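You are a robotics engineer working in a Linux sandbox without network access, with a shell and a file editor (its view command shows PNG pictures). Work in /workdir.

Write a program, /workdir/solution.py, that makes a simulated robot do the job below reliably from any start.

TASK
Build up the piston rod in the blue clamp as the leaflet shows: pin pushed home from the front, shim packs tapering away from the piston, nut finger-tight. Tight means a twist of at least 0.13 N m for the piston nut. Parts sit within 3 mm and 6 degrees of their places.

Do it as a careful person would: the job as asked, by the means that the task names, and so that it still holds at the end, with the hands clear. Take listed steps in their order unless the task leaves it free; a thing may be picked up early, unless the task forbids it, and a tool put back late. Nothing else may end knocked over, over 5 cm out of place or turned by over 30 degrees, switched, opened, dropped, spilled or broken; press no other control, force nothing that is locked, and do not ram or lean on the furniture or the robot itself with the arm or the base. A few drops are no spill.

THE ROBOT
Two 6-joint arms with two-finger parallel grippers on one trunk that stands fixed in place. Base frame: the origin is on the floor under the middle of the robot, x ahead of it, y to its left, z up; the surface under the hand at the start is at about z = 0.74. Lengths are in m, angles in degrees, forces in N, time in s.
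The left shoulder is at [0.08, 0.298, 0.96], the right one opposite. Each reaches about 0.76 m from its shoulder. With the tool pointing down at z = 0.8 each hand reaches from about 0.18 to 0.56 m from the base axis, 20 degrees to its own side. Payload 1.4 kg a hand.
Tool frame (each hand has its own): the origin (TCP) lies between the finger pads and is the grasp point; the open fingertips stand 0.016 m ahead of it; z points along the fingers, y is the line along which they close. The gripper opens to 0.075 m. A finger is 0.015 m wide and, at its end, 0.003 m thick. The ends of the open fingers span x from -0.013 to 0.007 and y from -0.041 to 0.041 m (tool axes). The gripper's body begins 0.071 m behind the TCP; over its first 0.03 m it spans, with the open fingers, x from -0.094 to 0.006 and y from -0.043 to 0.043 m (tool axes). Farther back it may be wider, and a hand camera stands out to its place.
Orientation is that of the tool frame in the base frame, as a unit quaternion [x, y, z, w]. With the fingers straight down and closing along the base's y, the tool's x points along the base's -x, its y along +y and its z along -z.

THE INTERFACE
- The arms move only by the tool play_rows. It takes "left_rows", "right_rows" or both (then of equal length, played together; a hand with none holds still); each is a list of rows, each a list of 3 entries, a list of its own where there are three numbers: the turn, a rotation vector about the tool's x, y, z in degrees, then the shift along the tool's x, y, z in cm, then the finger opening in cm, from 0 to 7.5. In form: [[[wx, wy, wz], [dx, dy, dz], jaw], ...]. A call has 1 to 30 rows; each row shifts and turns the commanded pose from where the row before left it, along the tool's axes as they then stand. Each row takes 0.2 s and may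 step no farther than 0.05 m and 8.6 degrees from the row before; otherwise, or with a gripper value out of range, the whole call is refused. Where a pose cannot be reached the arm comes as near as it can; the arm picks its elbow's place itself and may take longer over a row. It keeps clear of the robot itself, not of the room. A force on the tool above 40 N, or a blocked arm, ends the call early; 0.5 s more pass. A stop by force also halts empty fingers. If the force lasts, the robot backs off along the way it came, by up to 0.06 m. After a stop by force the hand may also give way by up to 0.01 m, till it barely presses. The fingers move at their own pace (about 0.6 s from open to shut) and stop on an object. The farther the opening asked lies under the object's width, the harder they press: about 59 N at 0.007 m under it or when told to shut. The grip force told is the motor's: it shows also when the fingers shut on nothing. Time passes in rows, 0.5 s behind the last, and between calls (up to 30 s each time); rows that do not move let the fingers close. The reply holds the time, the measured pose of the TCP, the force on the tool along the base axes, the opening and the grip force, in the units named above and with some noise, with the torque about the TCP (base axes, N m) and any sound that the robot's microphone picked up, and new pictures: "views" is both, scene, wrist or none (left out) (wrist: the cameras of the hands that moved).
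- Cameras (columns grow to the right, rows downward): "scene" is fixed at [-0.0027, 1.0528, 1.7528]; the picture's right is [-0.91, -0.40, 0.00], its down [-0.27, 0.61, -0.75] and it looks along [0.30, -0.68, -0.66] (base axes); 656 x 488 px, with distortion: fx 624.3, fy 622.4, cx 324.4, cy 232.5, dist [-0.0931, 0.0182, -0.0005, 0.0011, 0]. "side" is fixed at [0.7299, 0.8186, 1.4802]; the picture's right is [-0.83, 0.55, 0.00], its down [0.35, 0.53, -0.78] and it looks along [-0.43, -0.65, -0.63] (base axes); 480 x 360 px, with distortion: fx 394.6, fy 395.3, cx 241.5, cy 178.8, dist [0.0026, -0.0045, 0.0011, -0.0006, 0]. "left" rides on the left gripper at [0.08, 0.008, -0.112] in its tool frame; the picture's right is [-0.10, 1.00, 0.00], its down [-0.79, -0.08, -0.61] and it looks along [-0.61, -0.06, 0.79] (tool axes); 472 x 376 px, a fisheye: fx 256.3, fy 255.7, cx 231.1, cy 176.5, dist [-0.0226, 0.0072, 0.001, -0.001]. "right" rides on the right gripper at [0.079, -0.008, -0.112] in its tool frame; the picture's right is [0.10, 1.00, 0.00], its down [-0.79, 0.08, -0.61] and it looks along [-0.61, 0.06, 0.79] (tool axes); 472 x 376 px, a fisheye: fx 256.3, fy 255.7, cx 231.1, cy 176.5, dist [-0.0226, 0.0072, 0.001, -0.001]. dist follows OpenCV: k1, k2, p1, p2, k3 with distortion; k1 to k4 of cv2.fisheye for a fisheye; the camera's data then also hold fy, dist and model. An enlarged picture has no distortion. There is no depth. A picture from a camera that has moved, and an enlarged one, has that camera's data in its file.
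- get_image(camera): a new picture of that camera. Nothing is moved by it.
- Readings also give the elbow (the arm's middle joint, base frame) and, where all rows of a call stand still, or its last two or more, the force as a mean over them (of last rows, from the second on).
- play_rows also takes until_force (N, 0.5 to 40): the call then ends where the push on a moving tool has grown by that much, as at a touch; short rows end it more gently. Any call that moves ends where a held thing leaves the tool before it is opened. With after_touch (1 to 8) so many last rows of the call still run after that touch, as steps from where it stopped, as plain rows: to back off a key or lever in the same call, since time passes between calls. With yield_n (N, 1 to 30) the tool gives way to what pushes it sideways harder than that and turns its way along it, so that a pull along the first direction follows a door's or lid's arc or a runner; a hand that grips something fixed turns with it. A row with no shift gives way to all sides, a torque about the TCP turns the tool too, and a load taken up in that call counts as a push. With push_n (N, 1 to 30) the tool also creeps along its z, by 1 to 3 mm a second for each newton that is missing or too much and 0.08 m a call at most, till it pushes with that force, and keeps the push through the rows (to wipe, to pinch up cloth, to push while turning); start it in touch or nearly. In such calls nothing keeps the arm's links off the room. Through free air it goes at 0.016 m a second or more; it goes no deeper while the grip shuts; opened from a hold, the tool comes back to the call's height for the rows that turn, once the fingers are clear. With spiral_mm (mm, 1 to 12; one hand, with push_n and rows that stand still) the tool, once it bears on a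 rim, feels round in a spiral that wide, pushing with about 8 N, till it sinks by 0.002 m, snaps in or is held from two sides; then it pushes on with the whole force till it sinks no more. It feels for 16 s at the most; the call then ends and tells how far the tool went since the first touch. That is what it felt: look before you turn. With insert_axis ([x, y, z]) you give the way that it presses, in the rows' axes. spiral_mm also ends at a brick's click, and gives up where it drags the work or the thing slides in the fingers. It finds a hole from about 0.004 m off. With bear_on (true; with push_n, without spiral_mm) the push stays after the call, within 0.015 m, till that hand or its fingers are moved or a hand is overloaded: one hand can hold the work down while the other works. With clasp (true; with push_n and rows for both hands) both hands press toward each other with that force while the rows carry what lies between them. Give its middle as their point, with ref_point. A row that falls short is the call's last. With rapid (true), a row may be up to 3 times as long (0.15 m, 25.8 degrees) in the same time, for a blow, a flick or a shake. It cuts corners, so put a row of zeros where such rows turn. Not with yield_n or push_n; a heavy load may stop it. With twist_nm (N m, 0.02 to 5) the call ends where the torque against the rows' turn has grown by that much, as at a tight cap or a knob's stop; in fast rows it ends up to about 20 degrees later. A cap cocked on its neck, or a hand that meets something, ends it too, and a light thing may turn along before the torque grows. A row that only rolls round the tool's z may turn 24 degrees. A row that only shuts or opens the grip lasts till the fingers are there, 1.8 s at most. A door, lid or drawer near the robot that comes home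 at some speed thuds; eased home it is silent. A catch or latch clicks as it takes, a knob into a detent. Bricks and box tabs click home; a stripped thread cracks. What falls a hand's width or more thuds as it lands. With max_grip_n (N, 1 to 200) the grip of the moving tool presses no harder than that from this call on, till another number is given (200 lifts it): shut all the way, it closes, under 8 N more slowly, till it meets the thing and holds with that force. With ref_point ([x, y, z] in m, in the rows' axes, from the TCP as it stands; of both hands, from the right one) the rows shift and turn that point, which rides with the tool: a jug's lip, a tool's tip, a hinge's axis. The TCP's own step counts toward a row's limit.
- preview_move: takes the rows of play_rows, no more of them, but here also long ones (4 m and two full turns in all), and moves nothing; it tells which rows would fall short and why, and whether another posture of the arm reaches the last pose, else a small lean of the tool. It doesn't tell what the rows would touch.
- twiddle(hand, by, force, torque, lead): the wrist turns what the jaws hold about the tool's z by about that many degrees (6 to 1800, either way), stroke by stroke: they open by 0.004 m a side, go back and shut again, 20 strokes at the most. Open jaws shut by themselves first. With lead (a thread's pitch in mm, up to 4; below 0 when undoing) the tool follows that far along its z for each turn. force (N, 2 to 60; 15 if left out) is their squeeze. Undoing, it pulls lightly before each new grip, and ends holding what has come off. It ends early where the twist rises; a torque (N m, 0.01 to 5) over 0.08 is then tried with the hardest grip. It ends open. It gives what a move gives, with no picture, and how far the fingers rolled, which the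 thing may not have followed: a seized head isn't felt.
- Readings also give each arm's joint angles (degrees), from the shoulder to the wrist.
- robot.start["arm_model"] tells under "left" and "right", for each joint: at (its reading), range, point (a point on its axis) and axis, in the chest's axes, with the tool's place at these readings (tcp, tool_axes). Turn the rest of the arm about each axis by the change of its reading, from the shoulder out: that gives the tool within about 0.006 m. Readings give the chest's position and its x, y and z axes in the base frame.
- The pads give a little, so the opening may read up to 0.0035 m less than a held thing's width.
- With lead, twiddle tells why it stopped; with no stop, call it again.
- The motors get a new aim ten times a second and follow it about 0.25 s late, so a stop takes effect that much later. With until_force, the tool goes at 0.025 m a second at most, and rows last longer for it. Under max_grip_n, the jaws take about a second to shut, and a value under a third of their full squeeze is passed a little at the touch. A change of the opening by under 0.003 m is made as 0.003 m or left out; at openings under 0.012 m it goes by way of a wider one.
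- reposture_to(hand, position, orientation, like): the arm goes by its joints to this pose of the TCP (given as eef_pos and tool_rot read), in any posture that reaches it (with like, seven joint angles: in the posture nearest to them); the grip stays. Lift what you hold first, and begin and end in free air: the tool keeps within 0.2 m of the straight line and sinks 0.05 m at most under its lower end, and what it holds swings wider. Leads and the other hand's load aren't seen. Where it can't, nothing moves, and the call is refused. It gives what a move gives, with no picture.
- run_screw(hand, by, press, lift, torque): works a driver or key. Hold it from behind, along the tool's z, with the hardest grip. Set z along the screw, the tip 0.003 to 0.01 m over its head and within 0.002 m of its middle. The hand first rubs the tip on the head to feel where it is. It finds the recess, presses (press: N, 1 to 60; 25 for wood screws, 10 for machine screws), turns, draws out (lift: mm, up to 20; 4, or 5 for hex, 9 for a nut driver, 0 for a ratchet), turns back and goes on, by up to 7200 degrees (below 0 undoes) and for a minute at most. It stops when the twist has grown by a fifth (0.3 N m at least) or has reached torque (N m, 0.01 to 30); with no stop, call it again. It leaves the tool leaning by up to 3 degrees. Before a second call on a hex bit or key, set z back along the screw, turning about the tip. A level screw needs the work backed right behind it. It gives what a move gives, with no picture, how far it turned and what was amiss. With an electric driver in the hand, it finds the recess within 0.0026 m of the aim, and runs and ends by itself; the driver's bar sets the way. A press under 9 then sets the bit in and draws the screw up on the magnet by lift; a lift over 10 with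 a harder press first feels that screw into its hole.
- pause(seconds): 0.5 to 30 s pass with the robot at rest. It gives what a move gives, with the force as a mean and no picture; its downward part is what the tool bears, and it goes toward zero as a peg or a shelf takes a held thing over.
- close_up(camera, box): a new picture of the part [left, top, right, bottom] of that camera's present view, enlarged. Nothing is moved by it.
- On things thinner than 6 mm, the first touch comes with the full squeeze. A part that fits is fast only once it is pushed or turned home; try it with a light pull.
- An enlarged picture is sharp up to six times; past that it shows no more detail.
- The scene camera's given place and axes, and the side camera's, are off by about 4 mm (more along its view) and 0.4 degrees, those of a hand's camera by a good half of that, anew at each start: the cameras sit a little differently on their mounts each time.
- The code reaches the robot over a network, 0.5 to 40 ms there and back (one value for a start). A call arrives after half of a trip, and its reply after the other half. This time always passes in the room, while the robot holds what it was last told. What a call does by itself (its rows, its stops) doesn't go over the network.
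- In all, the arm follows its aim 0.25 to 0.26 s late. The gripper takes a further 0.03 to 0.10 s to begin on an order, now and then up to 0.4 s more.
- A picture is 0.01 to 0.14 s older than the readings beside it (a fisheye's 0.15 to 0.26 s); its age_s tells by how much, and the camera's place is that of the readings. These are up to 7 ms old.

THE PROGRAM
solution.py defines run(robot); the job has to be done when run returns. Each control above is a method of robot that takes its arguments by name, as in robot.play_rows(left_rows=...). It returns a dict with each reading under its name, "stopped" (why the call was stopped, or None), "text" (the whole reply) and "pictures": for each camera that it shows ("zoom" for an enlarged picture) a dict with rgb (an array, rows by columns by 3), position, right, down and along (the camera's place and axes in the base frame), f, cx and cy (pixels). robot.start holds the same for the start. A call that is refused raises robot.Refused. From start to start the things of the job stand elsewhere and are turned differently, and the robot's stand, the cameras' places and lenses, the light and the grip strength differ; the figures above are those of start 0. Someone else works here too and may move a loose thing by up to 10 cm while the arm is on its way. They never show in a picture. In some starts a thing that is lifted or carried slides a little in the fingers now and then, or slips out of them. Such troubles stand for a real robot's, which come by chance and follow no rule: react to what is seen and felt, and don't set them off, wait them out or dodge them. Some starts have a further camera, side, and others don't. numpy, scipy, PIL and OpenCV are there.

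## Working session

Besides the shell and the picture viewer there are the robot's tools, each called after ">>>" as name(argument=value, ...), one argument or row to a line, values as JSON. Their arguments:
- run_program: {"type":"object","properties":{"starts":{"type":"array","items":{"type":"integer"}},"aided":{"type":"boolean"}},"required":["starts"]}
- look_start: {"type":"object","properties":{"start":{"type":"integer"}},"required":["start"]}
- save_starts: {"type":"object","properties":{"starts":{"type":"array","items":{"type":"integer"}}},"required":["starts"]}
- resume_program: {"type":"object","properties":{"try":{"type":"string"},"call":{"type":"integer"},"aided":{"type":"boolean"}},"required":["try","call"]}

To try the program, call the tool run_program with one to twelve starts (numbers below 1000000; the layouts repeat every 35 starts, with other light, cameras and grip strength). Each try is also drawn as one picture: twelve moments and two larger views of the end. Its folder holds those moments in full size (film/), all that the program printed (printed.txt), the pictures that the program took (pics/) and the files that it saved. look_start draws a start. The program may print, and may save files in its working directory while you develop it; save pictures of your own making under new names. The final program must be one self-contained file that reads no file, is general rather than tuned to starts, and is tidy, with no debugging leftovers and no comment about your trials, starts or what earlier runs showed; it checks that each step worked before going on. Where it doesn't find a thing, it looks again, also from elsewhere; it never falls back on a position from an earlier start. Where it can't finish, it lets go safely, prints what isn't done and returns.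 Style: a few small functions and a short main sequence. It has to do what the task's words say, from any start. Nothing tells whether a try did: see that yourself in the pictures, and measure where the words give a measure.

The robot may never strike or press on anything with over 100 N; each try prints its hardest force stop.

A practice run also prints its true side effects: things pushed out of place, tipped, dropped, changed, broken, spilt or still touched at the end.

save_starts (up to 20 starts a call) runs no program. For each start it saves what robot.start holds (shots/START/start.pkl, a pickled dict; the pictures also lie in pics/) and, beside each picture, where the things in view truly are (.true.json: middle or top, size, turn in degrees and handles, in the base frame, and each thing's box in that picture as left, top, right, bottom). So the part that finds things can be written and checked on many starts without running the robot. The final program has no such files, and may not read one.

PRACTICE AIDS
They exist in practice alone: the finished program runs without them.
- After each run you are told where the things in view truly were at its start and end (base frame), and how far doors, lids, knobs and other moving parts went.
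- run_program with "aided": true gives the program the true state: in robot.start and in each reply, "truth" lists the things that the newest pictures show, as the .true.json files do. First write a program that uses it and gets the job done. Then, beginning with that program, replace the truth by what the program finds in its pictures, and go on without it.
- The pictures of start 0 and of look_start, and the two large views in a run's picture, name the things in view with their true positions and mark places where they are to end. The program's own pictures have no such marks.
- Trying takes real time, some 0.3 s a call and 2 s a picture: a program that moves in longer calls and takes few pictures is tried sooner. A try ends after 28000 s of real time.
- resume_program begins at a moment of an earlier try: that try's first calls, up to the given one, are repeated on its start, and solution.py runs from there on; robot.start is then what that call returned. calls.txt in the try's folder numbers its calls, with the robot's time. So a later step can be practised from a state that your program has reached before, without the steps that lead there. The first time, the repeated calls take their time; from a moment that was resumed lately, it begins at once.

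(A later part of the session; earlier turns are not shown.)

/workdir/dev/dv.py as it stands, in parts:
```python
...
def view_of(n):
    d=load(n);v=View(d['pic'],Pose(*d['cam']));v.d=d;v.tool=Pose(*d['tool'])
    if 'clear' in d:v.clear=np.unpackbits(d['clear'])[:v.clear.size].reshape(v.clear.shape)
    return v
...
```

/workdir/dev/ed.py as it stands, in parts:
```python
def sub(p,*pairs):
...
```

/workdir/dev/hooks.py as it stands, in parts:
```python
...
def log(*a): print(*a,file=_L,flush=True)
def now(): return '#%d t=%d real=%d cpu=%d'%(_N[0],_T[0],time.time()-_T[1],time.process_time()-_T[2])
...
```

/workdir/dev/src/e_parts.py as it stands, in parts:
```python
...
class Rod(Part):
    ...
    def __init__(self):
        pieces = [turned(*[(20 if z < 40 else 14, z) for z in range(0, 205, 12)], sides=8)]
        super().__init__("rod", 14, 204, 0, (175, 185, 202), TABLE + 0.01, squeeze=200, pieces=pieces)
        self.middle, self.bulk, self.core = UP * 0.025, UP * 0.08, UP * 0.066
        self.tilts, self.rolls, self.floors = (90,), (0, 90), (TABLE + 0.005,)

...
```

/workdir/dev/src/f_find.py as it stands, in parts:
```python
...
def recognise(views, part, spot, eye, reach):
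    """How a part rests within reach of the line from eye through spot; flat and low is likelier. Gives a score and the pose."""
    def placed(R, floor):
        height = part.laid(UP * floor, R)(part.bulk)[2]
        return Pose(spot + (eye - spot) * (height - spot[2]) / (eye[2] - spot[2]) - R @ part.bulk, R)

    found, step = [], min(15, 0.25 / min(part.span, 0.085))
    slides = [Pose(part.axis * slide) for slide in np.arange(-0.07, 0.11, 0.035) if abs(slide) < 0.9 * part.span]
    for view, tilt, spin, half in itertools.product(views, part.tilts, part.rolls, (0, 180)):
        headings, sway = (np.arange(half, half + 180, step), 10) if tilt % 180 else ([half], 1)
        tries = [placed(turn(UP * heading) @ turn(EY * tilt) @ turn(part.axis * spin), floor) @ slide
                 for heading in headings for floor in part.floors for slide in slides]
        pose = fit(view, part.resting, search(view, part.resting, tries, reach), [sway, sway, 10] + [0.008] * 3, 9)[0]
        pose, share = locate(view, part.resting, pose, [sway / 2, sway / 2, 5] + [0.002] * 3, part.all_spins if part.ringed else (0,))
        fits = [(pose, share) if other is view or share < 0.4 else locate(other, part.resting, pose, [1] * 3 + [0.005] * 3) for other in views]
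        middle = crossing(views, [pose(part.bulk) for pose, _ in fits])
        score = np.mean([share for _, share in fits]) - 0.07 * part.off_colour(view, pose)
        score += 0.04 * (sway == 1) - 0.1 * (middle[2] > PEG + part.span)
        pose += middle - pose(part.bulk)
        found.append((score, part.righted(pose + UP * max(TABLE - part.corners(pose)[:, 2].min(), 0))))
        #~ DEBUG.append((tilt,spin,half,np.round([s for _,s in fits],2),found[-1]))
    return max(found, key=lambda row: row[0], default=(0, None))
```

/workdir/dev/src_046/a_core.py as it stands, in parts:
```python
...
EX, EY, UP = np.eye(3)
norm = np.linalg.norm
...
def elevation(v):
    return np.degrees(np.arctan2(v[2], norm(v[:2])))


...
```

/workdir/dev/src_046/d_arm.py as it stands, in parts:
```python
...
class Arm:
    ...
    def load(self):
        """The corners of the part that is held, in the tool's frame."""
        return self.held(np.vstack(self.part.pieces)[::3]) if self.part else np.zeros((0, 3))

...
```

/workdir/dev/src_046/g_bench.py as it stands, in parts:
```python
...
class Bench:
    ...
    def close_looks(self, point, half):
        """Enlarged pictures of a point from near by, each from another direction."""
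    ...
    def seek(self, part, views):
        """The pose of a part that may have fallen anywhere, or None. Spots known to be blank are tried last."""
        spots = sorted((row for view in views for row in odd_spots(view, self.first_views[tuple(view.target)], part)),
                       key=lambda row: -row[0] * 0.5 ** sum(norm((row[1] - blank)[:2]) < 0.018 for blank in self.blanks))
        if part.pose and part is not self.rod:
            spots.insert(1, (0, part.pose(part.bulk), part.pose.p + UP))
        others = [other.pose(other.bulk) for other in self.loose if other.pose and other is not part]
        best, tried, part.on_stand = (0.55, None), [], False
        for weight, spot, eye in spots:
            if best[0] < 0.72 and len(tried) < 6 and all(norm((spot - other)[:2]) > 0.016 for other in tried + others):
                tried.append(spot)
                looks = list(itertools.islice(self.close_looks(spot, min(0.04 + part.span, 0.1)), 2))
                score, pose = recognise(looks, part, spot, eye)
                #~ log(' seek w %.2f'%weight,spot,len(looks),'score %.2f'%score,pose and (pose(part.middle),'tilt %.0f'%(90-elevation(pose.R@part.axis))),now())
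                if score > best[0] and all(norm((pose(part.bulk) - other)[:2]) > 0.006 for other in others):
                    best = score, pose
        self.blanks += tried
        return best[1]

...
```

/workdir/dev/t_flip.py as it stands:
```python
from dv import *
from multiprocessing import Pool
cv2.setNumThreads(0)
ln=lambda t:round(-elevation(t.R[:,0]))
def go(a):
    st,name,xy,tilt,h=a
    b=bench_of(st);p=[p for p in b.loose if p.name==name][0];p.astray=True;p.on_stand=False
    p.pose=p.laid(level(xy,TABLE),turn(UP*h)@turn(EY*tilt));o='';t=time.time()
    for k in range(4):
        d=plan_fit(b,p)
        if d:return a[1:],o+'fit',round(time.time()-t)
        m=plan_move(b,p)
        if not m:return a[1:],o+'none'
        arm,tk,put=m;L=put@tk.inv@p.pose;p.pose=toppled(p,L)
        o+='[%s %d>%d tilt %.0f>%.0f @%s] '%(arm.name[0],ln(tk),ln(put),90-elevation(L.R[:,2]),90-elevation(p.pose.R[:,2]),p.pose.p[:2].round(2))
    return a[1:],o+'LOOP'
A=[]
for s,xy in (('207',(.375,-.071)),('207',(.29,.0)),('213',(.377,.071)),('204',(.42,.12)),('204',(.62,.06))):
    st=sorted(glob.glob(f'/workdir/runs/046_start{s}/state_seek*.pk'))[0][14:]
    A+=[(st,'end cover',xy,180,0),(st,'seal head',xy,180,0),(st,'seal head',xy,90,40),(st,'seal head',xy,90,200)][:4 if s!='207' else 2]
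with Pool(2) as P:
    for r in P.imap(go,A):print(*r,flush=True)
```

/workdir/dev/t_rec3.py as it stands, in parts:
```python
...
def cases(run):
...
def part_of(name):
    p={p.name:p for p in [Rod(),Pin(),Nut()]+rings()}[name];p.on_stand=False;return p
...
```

```bash
cd /workdir/dev; sed -i "s/p=\[p for p in b.loose if p.name==name\]\[0\];/p=[p for p in stacked(rings()) if p.name==name][0];b.loose=[q for q in b.loose if q.name!=name]+[p];/" t_flip.py; OMP_NUM_THREADS=1 python3 t_flip.py
```

```text
('end cover', (0.375, -0.071), 180, 0) [r -35>52 tilt 93>90 @[0.3  0.02]] [l 57>-25 tilt 8>0 @[0.3  0.03]] fit 17
('seal head', (0.375, -0.071), 180, 0) [l 52>-35 tilt 93>90 @[0.38 0.48]] [l 49>-35 tilt 6>0 @[0.38 0.47]] fit 15
('end cover', (0.29, 0.0), 180, 0) [l 52>-35 tilt 93>90 @[0.3  0.02]] [l 52>-25 tilt 13>0 @[0.3  0.03]] fit 16
('seal head', (0.29, 0.0), 180, 0) [l 49>-35 tilt 96>90 @[0.38 0.48]] [l 49>-35 tilt 6>0 @[0.38 0.47]] fit 16
('end cover', (0.377, 0.071), 180, 0) [r 52>-35 tilt 93>90 @[ 0.41 -0.4 ]] [r 49>-35 tilt 6>0 @[ 0.4  -0.39]] fit 15
('seal head', (0.377, 0.071), 180, 0) [l 52>-35 tilt 93>90 @[0.37 0.48]] [l 49>-35 tilt 6>0 @[0.37 0.47]] fit 15
('seal head', (0.377, 0.071), 90, 40) [l -35>49 tilt 6>0 @[0.37 0.47]] fit 5
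('seal head', (0.377, 0.071), 90, 200) [r 52>-35 tilt 3>0 @[ 0.4  -0.39]] fit 5
('end cover', (0.42, 0.12), 180, 0) [r 52>-35 tilt 93>90 @[ 0.42 -0.29]] [l 52>-35 tilt 3>0 @[0.38 0.13]] fit 13
('seal head', (0.42, 0.12), 180, 0) [r 49>-35 tilt 96>90 @[ 0.42 -0.3 ]] [l 52>-35 tilt 3>0 @[0.38 0.13]] fit 13
('seal head', (0.42, 0.12), 90, 40) [r 45>45 tilt 90>90 @[0.37 0.1 ]] [l -25>49 tilt 16>0 @[0.38 0.11]] fit 9
('seal head', (0.42, 0.12), 90, 200) [r 49>-35 tilt 6>0 @[0.38 0.11]] fit 6
('end cover', (0.62, 0.06), 180, 0) [r 52>-35 tilt 93>90 @[ 0.42 -0.29]] [l 52>-35 tilt 3>0 @[0.38 0.13]] fit 9
('seal head', (0.62, 0.06), 180, 0) [r 52>-35 tilt 93>90 @[ 0.42 -0.3 ]] [l 52>-35 tilt 3>0 @[0.38 0.13]] fit 10
('seal head', (0.62, 0.06), 90, 40) [r 45>45 tilt 90>90 @[0.37 0.1 ]] [l -25>49 tilt 16>0 @[0.38 0.11]] fit 9
('seal head', (0.62, 0.06), 90, 200) [l 45>-35 tilt 10>0 @[0.38 0.13]] fit 6
```

```bash
cd /workdir/dev; cat > /tmp/e1.py <<'E'
from ed import sub
sub('e_parts.py',("UP * 0.025, UP * 0.08, UP * 0.066","UP * 0.025, UP * 0.1, UP * 0.066"))
sub('f_find.py',("for slide in np.arange(-0.07, 0.11, 0.035) if","for slide in np.linspace(-0.07, 0.07, 5) if"))
sub('g_bench.py',('''                looks = list(itertools.islice(self.close_looks(spot, min(0.04 + part.span, 0.1)), 2))
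                score, pose = recognise(looks, part, spot, eye)
                #~ log(' seek w %.2f'%weight,spot,len(looks),'score %.2f'%score,pose and (pose(part.middle),'tilt %.0f'%(90-elevation(pose.R@part.axis))),now())
                if score > best[0] and all(norm((pose(part.bulk) - other)[:2]) > 0.006 for other in others):
                    best = score, pose
''','''                looks = list(itertools.islice(self.close_looks(spot, 0.04 + part.span), 2))
                for score, pose in (recognise(looks, part, spot, eye, reach) for reach in (0.016, 0.034) if best[0] < 0.72):
                    #~ log(' seek w %.2f'%weight,spot,len(looks),'score %.2f'%score,pose and (pose(part.middle),'tilt %.0f'%(90-elevation(pose.R@part.axis))),now())
                    if score > best[0] and all(norm((pose(part.bulk) - other)[:2]) > 0.006 for other in others):
                        best = score, pose
'''))
E
python3 - < /tmp/e1.py; cat > t_rec4.py <<'E'
from t_rec3 import *
from multiprocessing import Pool
cv2.setNumThreads(0)
C=pickle.load(open('/tmp/cases.pk','rb'));seen=set();H=[];nf=0
for c in C:
    k=(c['start'],c['name'],tuple((c['spot'][:2]*100).round()))
    if c['name']=='rod' and k not in seen and (c['true'] or (nf:=nf+1)<7):seen.add(k);H.append(c)
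def go(c):
    out=[];p=part_of(c['name']);vs=[view_of(f) for f in c['fs']];t=time.time()
    for r in (.016,):
        s,P=recognise(vs,p,c['spot'],c['eye'],r);m=P(UP*.102 if p.name=='rod' else EX*.009 if p.name=='pin' else p.middle)
        out.append('%.2f d%.0f t%.0f roll %.0f'%(s,norm(m-c['truth'][0])*1e3 if c['truth'] else -1,90-elevation(P.R@p.axis),elevation(P.R[:,0])))
    return c['start'],c['true'],c['truth'] and c['truth'][1],c['score'],out,round(time.time()-t)
with Pool(2) as P:
    for r in P.imap(go,H):print(*r,flush=True)
E
time OMP_NUM_THREADS=1 python3 t_rec4.py
```

```text
76 True 95 0.35 ['0.67 d16 t98 roll -81'] 16
76 True 95 0.42 ['0.80 d3 t96 roll -84'] 17
76 True 95 0.81 ['0.75 d4 t93 roll -87'] 17
76 True 90 0.83 ['0.56 d21 t83 roll -20'] 16
84 True 92 0.42 ['0.84 d8 t93 roll 1'] 16
84 True 92 0.4 ['0.84 d9 t93 roll -2'] 17
84 False 92 0.5 ['0.44 d268 t95 roll -82'] 16
84 True 92 0.85 ['0.81 d9 t93 roll 1'] 16
90 True 95 0.43 ['0.80 d6 t96 roll -84'] 16
90 True 95 0.44 ['0.82 d7 t97 roll -83'] 16
90 True 95 0.83 ['0.78 d10 t99 roll -81'] 16
99 True 94 0.55 ['0.88 d8 t95 roll -85'] 16
99 True 94 0.84 ['0.84 d8 t94 roll -86'] 16
99 True 92 0.38 ['0.91 d7 t91 roll -88'] 16
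99 False 92 0.53 ['0.50 d463 t96 roll 4'] 17
99 False 92 0.36 ['0.38 d179 t86 roll 3'] 15
99 True 92 0.58 ['0.82 d11 t92 roll -87'] 15
99 False 92 0.42 ['0.45 d470 t87 roll -84'] 16
99 False 92 0.38 ['0.47 d146 t91 roll -0'] 15
99 True 92 0.49 ['0.56 d16 t92 roll -0'] 14
99 False 92 0.54 ['0.51 d461 t97 roll 3'] 15
99 True 92 0.58 ['0.94 d9 t92 roll -88'] 14
207 True 85 0.78 ['0.77 d2 t85 roll -85'] 14
208 True 92 0.84 ['0.74 d2 t92 roll -1'] 15
real	3m8.787s
user	6m0.781s
sys	0m4.267s
```

```bash
cd /workdir/dev; cat > t_rec5.py <<'E'
from t_rec3 import *
from multiprocessing import Pool
cv2.setNumThreads(0)
C=pickle.load(open('/tmp/cases.pk','rb'));seen=set();H=[]
for c in C:
    k=(c['start'],c['name'],tuple((c['spot'][:2]*100).round()))
    if c['true'] and k not in seen and (c['name']=='pin' or (c['name']=='rod' and (c['start'],c['score']) in(('76',.83),('99',.49),('76',.35)))):seen.add(k);H.append(c)
def go(c):
    out=[];p=part_of(c['name']);vs=[view_of(f) for f in c['fs']];t=time.time()
    for r in (.016,.034):
        s,P=recognise(vs,p,c['spot'],c['eye'],r);m=P(UP*.102 if p.name=='rod' else EX*.009 if p.name=='pin' else p.middle)
        out.append('%.2f d%.0f t%.0f'%(s,norm(m-c['truth'][0])*1e3 if c['truth'] else -1,90-elevation(P.R@p.axis))+(' roll %.0f'%elevation(P.R[:,0]))*(p.name=='rod'))
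        if s>.72:break
    return c['start'],c['name'],c['truth'][1],c['score'],out,round(time.time()-t),c['fs'][0].split('/')[-1][:4]
with Pool(2) as P:
    for r in P.imap(go,H):print(*r,flush=True)
E
time OMP_NUM_THREADS=1 python3 t_rec5.py
```

```text
14 pin 48 0.64 ['0.65 d8 t81', '0.68 d8 t81'] 52 0225
14 pin 48 0.38 ['0.48 d5 t98', '0.60 d7 t78'] 52 0239
15 pin 53 0.8 ['0.80 d10 t90'] 25 0221
19 pin 164 0.74 ['0.75 d14 t90'] 25 0221
5 pin 159 0.78 ['0.68 d6 t91', '0.79 d6 t89'] 53 0218
76 rod 95 0.35 ['0.67 d16 t98 roll -81', '0.82 d15 t96 roll -83'] 30 0188
76 rod 90 0.83 ['0.56 d21 t83 roll -20', '0.82 d2 t90 roll -79'] 31 0287
99 rod 92 0.49 ['0.56 d16 t92 roll -0', '0.47 d35 t86 roll -14'] 30 0563
201 pin 112 0.61 ['0.62 d5 t92', '0.70 d5 t89'] 53 0245
203 pin 88 0.85 ['0.84 d4 t90'] 26 0228
204 pin 90 0.7 ['0.76 d4 t3'] 28 0238
205 pin 158 0.78 ['0.79 d7 t90'] 25 0233
206 pin 157 0.86 ['0.86 d7 t92'] 25 0230
207 pin 77 0.78 ['0.79 d2 t90'] 25 0367
208 pin 52 0.84 ['0.84 d6 t90'] 25 0340
209 pin 21 0.81 ['0.82 d8 t90'] 25 0233
real	4m27.960s
user	8m40.703s
sys	0m3.962s
```

```bash
cd /workdir; ls; ls dev dev/src; wc -l dev/src/*.py; ls runs | tail -30
```

```text
__pycache__
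dev
pics
runs
shots
solution.py
start0
tmp
dev:
build.py
bund.py
cal1.pkl
cal1.py
cal2.py
clamps.json
dv.py
ed.py
ends.py
feas.py
fitc.py
grip.py
hooks.py
jm.py
kin.py
lay.py
leaflets.json
lg.sh
lib0.py
mont.py
old
ortho.py
pk.py
pm.py
src
src_029
src_034
src_036
src_038
src_040
src_041
src_042
src_043
src_044
src_045
src_046
st.py
t_14.py
t_52.py
t_55.py
t_55b.py
t_bench.py
t_board.py
t_cal.py
t_cand.py
t_cand2.py
t_crop.py
t_diff.py
t_dims.py
t_far.py
t_find.py
t_flip.py
t_id.py
t_k.py
t_k2.py
t_keep.py
t_leaf.py
t_leaf2.py
t_leaf3.py
t_lying.py
t_mark.py
t_mos.py
t_nb.py
t_news.py
t_nut.py
t_pin2.py
t_pin3.py
t_plan.py
t_prof.py
t_push.py
t_r.py
t_rec.py
t_rec2.py
t_rec3.py
t_rec4.py
t_rec5.py
t_rims.py
t_rod.py
t_rod2.py
t_rodhigh.py
t_route.py
t_show.py
t_span.py
t_spring.py
t_tab.py
t_thin.py
t_thin2.py
t_tiles.py
t_tips.py
t_trunk.py
t_v.py
t_v2.py
t_x.py
tm.py
tr.sh
truth.py
x1.py
x10.py
x2.py
x3.py
x30.py
x4.py
x5.py
x6.py
x7.py
x8.py
x9.py
xb.py
xc.py
y0.py
y1.py
z1.py
z2.py
z3.py
z4.py
z5.py

dev/src:
a_core.py
b_see.py
c_shapes.py
d_arm.py
e_parts.py
f_find.py
g_bench.py
h_take.py
i_fit.py
j_nut.py
k_main.py
  115 dev/src/a_core.py
  239 dev/src/b_see.py
   73 dev/src/c_shapes.py
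  352 dev/src/d_arm.py
  251 dev/src/e_parts.py
  123 dev/src/f_find.py
  180 dev/src/g_bench.py
  282 dev/src/h_take.py
  143 dev/src/i_fit.py
   92 dev/src/j_nut.py
   25 dev/src/k_main.py
 1875 total
043_start84
043_start85
043_start86
043_start90
043_start99
044_start0
045_start111
045_start118
045_start119
045_start120
045_start121
045_start125
045_start134
045_start142
045_start68
045_start69
045_start70
045_start71
046_start200
046_start201
046_start202
046_start203
046_start204
046_start205
046_start206
046_start207
046_start208
046_start209
046_start213
046_start214
```

```bash
cd /workdir; cat dev/build.py; cat dev/src/a_core.py dev/src/b_see.py
```

```text
import sys,glob,base64,zlib,re
s=''.join(open(f).read() for f in sorted(glob.glob('/workdir/dev/src/*.py')))
if len(sys.argv)>1:
    s=s.replace('#~ ','')+'\n'+open('/workdir/dev/hooks.py').read()
    for a in sys.argv[1:]:
        if a.endswith('.pk'): s+='\nSTATE=%r\n'%base64.b64encode(zlib.compress(open(glob.glob('/workdir/runs/'+a)[0],'rb').read()))
        else: s+='\n'+open('/workdir/dev/'+a).read()
else: s=re.sub(r'(?m)^ *#~ .*\n','',s)
open('/workdir/solution.py','w').write(s.rstrip('\n')+'\n')
compile(s,'solution.py','exec')
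"""Builds up the valved piston rod in the blue clamp."""
import functools
import itertools

import cv2
import numpy as np
from scipy.optimize import least_squares, linear_sum_assignment
from scipy.spatial.transform import Rotation

TABLE = 0.74
EX, EY, UP = np.eye(3)
norm = np.linalg.norm


class Trouble(Exception):
    """A step could not be done."""


# ---------------------------------------------------------------- geometry

def unit(v):
    return v / norm(v, axis=-1, keepdims=True)


def turn(vector):
    """Rotation matrix of a rotation vector in degrees."""
    return cv2.Rodrigues(np.radians(np.asarray(vector, float)))[0]


def turn_of(R):
    """Rotation vector, in degrees, of a rotation matrix."""
    sine = np.array([R[2, 1] - R[1, 2], R[0, 2] - R[2, 0], R[1, 0] - R[0, 1]]) / 2
    return np.degrees(sine / (norm(sine) + 1e-15) * np.arctan2(norm(sine), (np.trace(R) - 1) / 2))


def bearing(v):
    return np.degrees(np.arctan2(v[1], v[0]))


def angle_gap(a, b):
    return abs((a - b + 180) % 360 - 180)


def elevation(v):
    return np.degrees(np.arctan2(v[2], norm(v[:2])))


def level(p, z):
    return np.array([p[0], p[1], z])


class Pose:
    """A rigid placement; calling it maps points, @ chains placements."""

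    def __init__(self, p=(0, 0, 0), R=np.eye(3)):
        self.p, self.R = np.array(p, float), R

    def __call__(self, points):
        return np.asarray(points, float) @ self.R.T + self.p

    def __matmul__(self, other):
        return Pose(self(other.p), self.R @ other.R)

    def __add__(self, shift):
        return Pose(self.p + shift, self.R)

    @property
    def inv(self):
        return Pose(-self.R.T @ self.p, self.R.T)


def attitude(heading, lean, bank=0):
    """Fingers leaning from straight down toward a heading, hand camera underneath."""
    return turn(UP * heading) @ turn(EX * bank) @ turn(EY * -lean) @ np.diag([-1.0, 1, -1])


# -------------------------------------------------------------- kinematics

UPPER, FORE, WRIST, HAND, OFFSET, BEND = 0.264, 0.2522, 0.074, 0.1663, 0.044, 13.77
LOW, HIGH = np.array([[-140, -85, 25, -85, -85, -114], [140, 115, 172, 85, 85, 114]])
BENT, STRETCHED = 47, 31  # the elbow's least angle as a rule, and for what lies far off


def joints_for(root, tool):
    w = tool([-OFFSET, 0, -HAND]) - root
    back = turn(UP * -bearing(w))
    (u, _, v), (x, _, z) = back @ w, (back @ tool.R).T
    pitch = np.arctan2(z[0], -z[2])
    x0 = np.array([-np.cos(pitch), 0, -np.sin(pitch)])
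    u, v = u - 0.02 - WRIST * np.sin(pitch), v + WRIST * np.cos(pitch)
    d = np.hypot(u, v)
    elbow, rise = np.degrees(np.arccos(np.clip(
        [(UPPER ** 2 + FORE ** 2 - d * d) / (2 * UPPER * FORE),
         (UPPER ** 2 + d * d - FORE ** 2) / (2 * UPPER * d)], -1, 1)))
    rise += bearing((u, v))
    return np.array([bearing(w), 90 - rise, 180 + BEND - elbow,
                     rise + elbow - 90 - BEND - np.degrees(pitch),
                     np.degrees(np.arcsin(z[1])), bearing((x @ x0, x @ np.cross(z, x0)))])


def chain(root, q):
    """The tool's pose, and the shoulder, elbow and the two wrist points."""
    upper, fore, pitch, swing, roll = np.radians(
        [90 - q[1], 90 + BEND - q[1] - q[2], 180 - q[1] - q[2] - q[3], q[4], q[5]])
    base = Pose(root, turn(UP * q[0]))
    points = base(np.cumsum([[0.02, 0, 0], [UPPER * np.cos(upper), 0, UPPER * np.sin(upper)],
                             [FORE * np.cos(fore), 0, FORE * np.sin(fore)],
                             [WRIST * np.sin(pitch), 0, -WRIST * np.cos(pitch)]], 0))
    s, c = np.sin(pitch), np.cos(pitch)
    z = np.array([s * np.cos(swing), np.sin(swing), -c * np.cos(swing)])
    x0, y0 = np.array([-c, 0, -s]), np.array([-s * np.sin(swing), np.cos(swing), c * np.sin(swing)])
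    R = base.R @ np.array([x0 * np.cos(roll) + y0 * np.sin(roll), y0 * np.cos(roll) - x0 * np.sin(roll), z]).T
    return Pose(points[3] + R @ [OFFSET, 0, HAND], R), points


# ------------------------------------------------------------------ vision

def camera_pose(picture):
    u, _, v = np.linalg.svd(np.array([picture["right"], picture["down"], picture["along"]]).T)
    return Pose(picture["position"], u @ v)


class View:
    """A picture with its lens and the place that it was taken from."""

    def __init__(self, picture, pose=None):
        self.lens, self.rgb, self.pose = picture, picture["rgb"], pose or camera_pose(picture)
        self.soft = cv2.GaussianBlur(np.sqrt(self.rgb.astype(np.float32) + 4), (0, 0), 0.9)
        self.clear = np.pad(np.ones(np.array(self.rgb.shape[:2]) - 8, np.uint8), 4)

    def project(self, points):
        lens, c = self.lens, self.pose.inv(points)
        xy = c[..., :2] / np.maximum(c[..., 2:], 1e-3)
        r, k = norm(xy, axis=-1, keepdims=True) + 1e-9, lens.get("dist")
        if lens.get("model") == "fisheye":
            t = np.arctan(r)
            xy = xy * t * np.polyval([*k[::-1], 1], t * t) / r
        elif k is not None:
            xy = xy * np.polyval([k[1], k[0], 1], np.minimum(r, 1) ** 2)
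        return xy * [lens["f"], lens.get("fy", lens["f"])] + [lens["cx"], lens["cy"]]

    def on_plane(self, pixel, z):
        """Where a pixel of an enlarged picture meets a level plane."""
        ray = self.pose.R @ [pixel[0] - self.lens["cx"], pixel[1] - self.lens["cy"], self.lens["f"]]
        return self.pose.p + ray * (z - self.pose.p[2]) / ray[2]

    def hide(self, corners):
        """Notes that a convex thing is in the way."""
        if len(corners):
            hull = cv2.convexHull(self.project(corners).astype(np.int32))
            cv2.polylines(cv2.fillConvexPoly(self.clear, hull, 0), [hull], True, 0, 7)

    def inside(self, pixels):
        return sample(self.clear, pixels) > 0

    def colours(self, points):
        return sample(self.rgb, self.project(points)).astype(np.float32)


def sample(image, pixels):
    grid = pixels.reshape(-1, pixels.shape[-2], 2).astype(np.float32)
    values = cv2.remap(image, grid, None, cv2.INTER_LINEAR, borderMode=cv2.BORDER_REPLICATE)
    return values.reshape(*pixels.shape[:-1], *image.shape[2:])


# Outlines are arrays of rows [point, tangent].

def line(a, b, n=10):
    a, b = np.array(a, float), np.array(b, float)
    return np.hstack([a + (b - a) * np.linspace(0.08, 0.92, n)[:, None], np.tile(unit(b - a), (n, 1))])


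def circle(centre, radius, n=32, axes=(EX, EY)):
    a = (np.arange(n)[:, None] + 0.5) * 2 * np.pi / n
    return np.hstack([centre + radius * (np.cos(a) * axes[0] + np.sin(a) * axes[1]),
                      np.cos(a) * axes[1] - np.sin(a) * axes[0]])


def polygon(corners, z, n=10):
    return np.vstack([line(level(a, z), level(b, z), n) for a, b in zip(corners, np.roll(corners, 1, 0))])


def oblong(a, b):
    return np.array([[a, b], [-a, b], [-a, -b], [a, -b]])


def prism(corners, low, high, eye, n=10):
    """The visible edges of an upright prism with anticlockwise corners."""
    ahead = np.roll(corners, -1, 0)
    seen = ((ahead - corners)[:, ::-1] * [1, -1] * (eye[:2] - corners)).sum(1) > 0
    edges = [polygon(corners, high, n)]
    edges += [line(level(a, low), level(b, low), n) for a, b in zip(corners[seen], ahead[seen])]
    edges += [line(level(a, low), level(a, high), n) for a in corners[seen | np.roll(seen, 1)]]
    return np.vstack(edges)


def turned(*profile, sides=48):
    """The corners of a solid that is turned about z, from pairs of diameter and height in mm."""
    return np.vstack([circle(UP * z / 1000, d / 2000, sides)[:, :3] for d, z in profile])


def puck(diameter, low, high, bevel=0.6, sides=48):
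    inner = diameter - 2 * bevel
    return turned((inner, low), (diameter, low + bevel), (diameter, high - bevel), (inner, high), sides=sides)


def silhouette(pieces, eye, step=0.0008):
    """The outline of convex pieces taken together, each given by its corners."""
    axes = np.linalg.svd([np.vstack(pieces).mean(0) - eye])[2]

    def flat(points):
        seen = (points - eye) @ axes.T
        return (seen[:, 1:] / seen[:, :1] * norm(eye)).astype(np.float32)

    loops = [piece[cv2.convexHull(flat(piece), returnPoints=False)[:, 0]] for piece in pieces]
    outlines = []
    for loop in loops:
        closed = np.vstack([loop, loop[:1]])
        run = np.r_[0, np.cumsum(norm(np.diff(flat(closed), axis=0), axis=1))]
        marks = np.arange(step / 2, run[-1], step)
        points = np.array([np.interp(marks, run, axis) for axis in closed.T]).T
        others = [flat(other) for other in loops if other is not loop]
        free = [all(cv2.pointPolygonTest(other, spot, False) < 0 for other in others) for spot in flat(points).tolist()]
        outlines.append(np.hstack([points, unit(np.diff(closed, axis=0))[np.searchsorted(run, marks) - 1]])[free])
    return np.vstack(outlines)


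def near_arcs(rims, eye):
    """The near halves of circles about z, from pairs of diameter and height in mm."""
    arcs = np.vstack([circle(UP * z / 1000, d / 2000, int(2 * d)) for d, z in rims])
    return arcs[unit(arcs[:, :2]) @ unit(eye[:2]) > 0.1]


def wire(path, radius, eye):
    """The outline of a round wire that runs along a path."""
    along, sight = unit(np.gradient(path, axis=0)), unit(path - eye)
    aside = unit(np.cross(along, sight)) * radius
    outline = np.vstack([np.hstack([path + aside, along]), np.hstack([path - aside, along])])
    rays, gaps = unit(outline[:, :3] - eye), path - outline[:, None, :3]
    depth = np.einsum("ijk,ik->ij", gaps, rays)
    return outline[~((depth < 0.001) & ((gaps ** 2).sum(2) - depth ** 2 < (0.93 * radius) ** 2)).any(1)]


def unhidden(outline, eye, corner, opposite):
    """The part of an outline that a box does not hide."""
    start, way = outline[:, :3], eye - outline[:, :3] + 1e-12
    a, b = (np.array(corner) + 4e-4 - start) / way, (np.array(opposite) - 4e-4 - start) / way
    return outline[np.maximum(np.minimum(a, b).max(1), 0) > np.maximum(a, b).min(1)]


def traced(view, shape, pose):
    """The points of a shape's outline, their pixels and their normals in the picture."""
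    outline = shape(pose.inv(view.pose.p))
    points = pose(outline[:, :3])
    pixels = view.project(points)
    normals = unit(view.project(points + 1e-4 * outline[:, 3:] @ pose.R.T) - pixels + 1e-9)[:, ::-1] * [1, -1]
    keep = view.inside(pixels)
    return points[keep], pixels[keep], normals[keep]


def rarity(normals):
    """Weights that give the few edges of one direction as much say as the many of another."""
    weights = (normals @ np.linalg.inv(normals.T @ normals / len(normals) + 0.03 * np.eye(2)) * normals).sum(1)
    return weights / weights.mean()


def contrast(view, pixels, normals):
    return norm(sample(view.soft, pixels + normals) - sample(view.soft, pixels - normals), axis=-1)


def slants(image, blur):
    """The direction of the edges at each pixel, as cosine and sine of twice its angle."""
    gy, gx = np.gradient(image, axis=(0, 1))
    slant = cv2.GaussianBlur(np.stack([gx * gx - gy * gy, 2 * gx * gy, gx * gx + gy * gy], 2).sum(3), (0, 0), blur)
    return slant[..., :2] / (slant[..., 2:] + 0.008 / blur)


def search(view, shape, poses, reach):
    """Of these poses, shifted across the view by up to reach, the one that lies best on edges."""
    scale = view.lens["f"] / view.pose.inv(poses[len(poses) // 2].p)[2]
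    step = max(1.2, reach * scale / 18)
    shifts = np.mgrid[-18:19, -18:19].reshape(2, -1).T * step
    shifts = shifts[norm(shifts, axis=1) <= reach * scale]
    slant, best = slants(view.soft, step / 2.5), (-np.inf, poses[0])
    for pose in poses:
        points, pixels, normals = traced(view, shape, pose)
        if len(points) >= 12:
            (x, y), found = (normals * np.sqrt(rarity(normals))[:, None]).T, sample(slant, pixels + shifts[:, None])
            scores = (found[..., 0] @ (x * x - y * y) + found[..., 1] @ (2 * x * y)) / len(points)
            if scores.max() > best[0]:
                across = shifts[scores.argmax()] * view.pose.inv(points.mean(0))[2] / view.lens["f"]
                best = scores.max(), pose + view.pose.R[:, :2] @ across
    return best[1]


def fit(view, shape, pose, spread, reach=5.0, prior=None):
    """Moves a shape onto the picture's edges. spread is the doubt about its turn (degrees) and
    its place (m) along its own axes. Gives the pose and the share of the outline that was met."""
    prior, share, stiff = prior or pose, 0.0, np.diag(1.0 / np.square(spread))
    for window in np.geomspace(reach, 1.6, 7):
        points, pixels, normals = traced(view, shape, pose)
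        if len(points) < 12:
            return pose, 0.0
        steps = np.arange(-np.ceil(window) - 2, np.ceil(window) + 2.1, 0.5)
        edge = contrast(view, pixels[:, None] + steps[:, None] * normals[:, None], normals[:, None] * 0.7)
        left, middle, right = edge[:, :-2], edge[:, 1:-1], edge[:, 2:]
        merit = (middle > left) * (middle >= right) * np.sqrt(middle) * np.exp(-0.5 * (steps[1:-1] / window) ** 2)
        at = np.arange(len(points)), merit.argmax(1)
        gap = steps[1:-1][at[1]] + 0.25 * (left - right)[at] / np.minimum((left - 2 * middle + right)[at], -1e-6)
        trust, weight = np.clip((middle[at] - 0.12) / 0.4, 0, 1) * (merit[at] > 0), rarity(normals)
        moves = [np.cross(axis, points - pose.p) * np.pi / 180 for axis in pose.R.T] + list(pose.R.T)
        J = np.array([((view.project(points + 1e-5 * m) - pixels) * normals).sum(1) * 1e5 for m in moves]).T
        home, x = prior.inv @ pose, np.zeros(6)
        for _ in range(5):
            weighted = J.T * (weight * trust / (1 + ((gap - J @ x) / (0.4 * window)) ** 2) ** 2)
            x = np.linalg.solve(weighted @ J + stiff, weighted @ gap - stiff @ np.r_[turn_of(home.R), home.p])
        pose = pose @ Pose(x[3:], turn(x[:3]))
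        share = np.mean(weight * (trust > 0.3) * (abs(gap - J @ x) < 1.3))
    return pose, share


def locate(view, shape, guess, spread, angles=(0,), axis=UP):
    """Finds a shape near a guess, whose doubt is spread, trying it at some angles about an axis of its own.
    Gives its pose and the share of its outline that was met."""
    toward = unit(guess.p - view.pose.p)
    deep = 2.5 * norm(toward @ guess.R * spread[3:])
    pose = search(view, shape, [Pose(guess.p + toward * step, guess.R @ turn(axis * angle)) for angle in angles
                                for step in np.linspace(-deep, deep, 2 * int(deep / 0.005) + 3)], 2.5 * max(spread[3:]))
    prior = Pose(guess.p, pose.R)
    pose = fit(view, shape, pose, spread, 4, prior)[0]
    pose = search(view, shape, [Pose(pose.p + toward * step, turn(view.pose.R[:, 0] * nod) @ pose.R)
                                for step in np.linspace(-0.009, 0.009, 13) for nod in (-1.2, 0, 1.2)], 0.0015)
    return fit(view, shape, pose, spread, 2.5, prior)


def blob(mask):
    """The middle and the area of a mask's largest patch."""
    count, _, stats, middles = cv2.connectedComponentsWithStats(mask.astype(np.uint8))
    k = 1 + stats[1:, 4].argmax() if count > 1 else 0
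    return middles[k], stats[k, 4] * (count > 1)


def is_blue(rgb):
    r, g, b = np.moveaxis(rgb.astype(float), -1, 0)
    return (b > 1.55 * r + 6) & (b > 1.3 * g + 4)


def unlikeness(rgb, colour):
    """How far colours lie from a given one; 1 is about what lighting accounts for."""
    r, g, b = np.moveaxis(np.log((rgb + 10.0) / (np.array(colour) + 10.0)), -1, 0)
    tint = 0.1 + 0.12 * np.ptp(np.log(colour))
    return np.sqrt(((r + g + b) / 1.1) ** 2 + ((r - g) / tint) ** 2 + ((b - g) / tint) ** 2)
```

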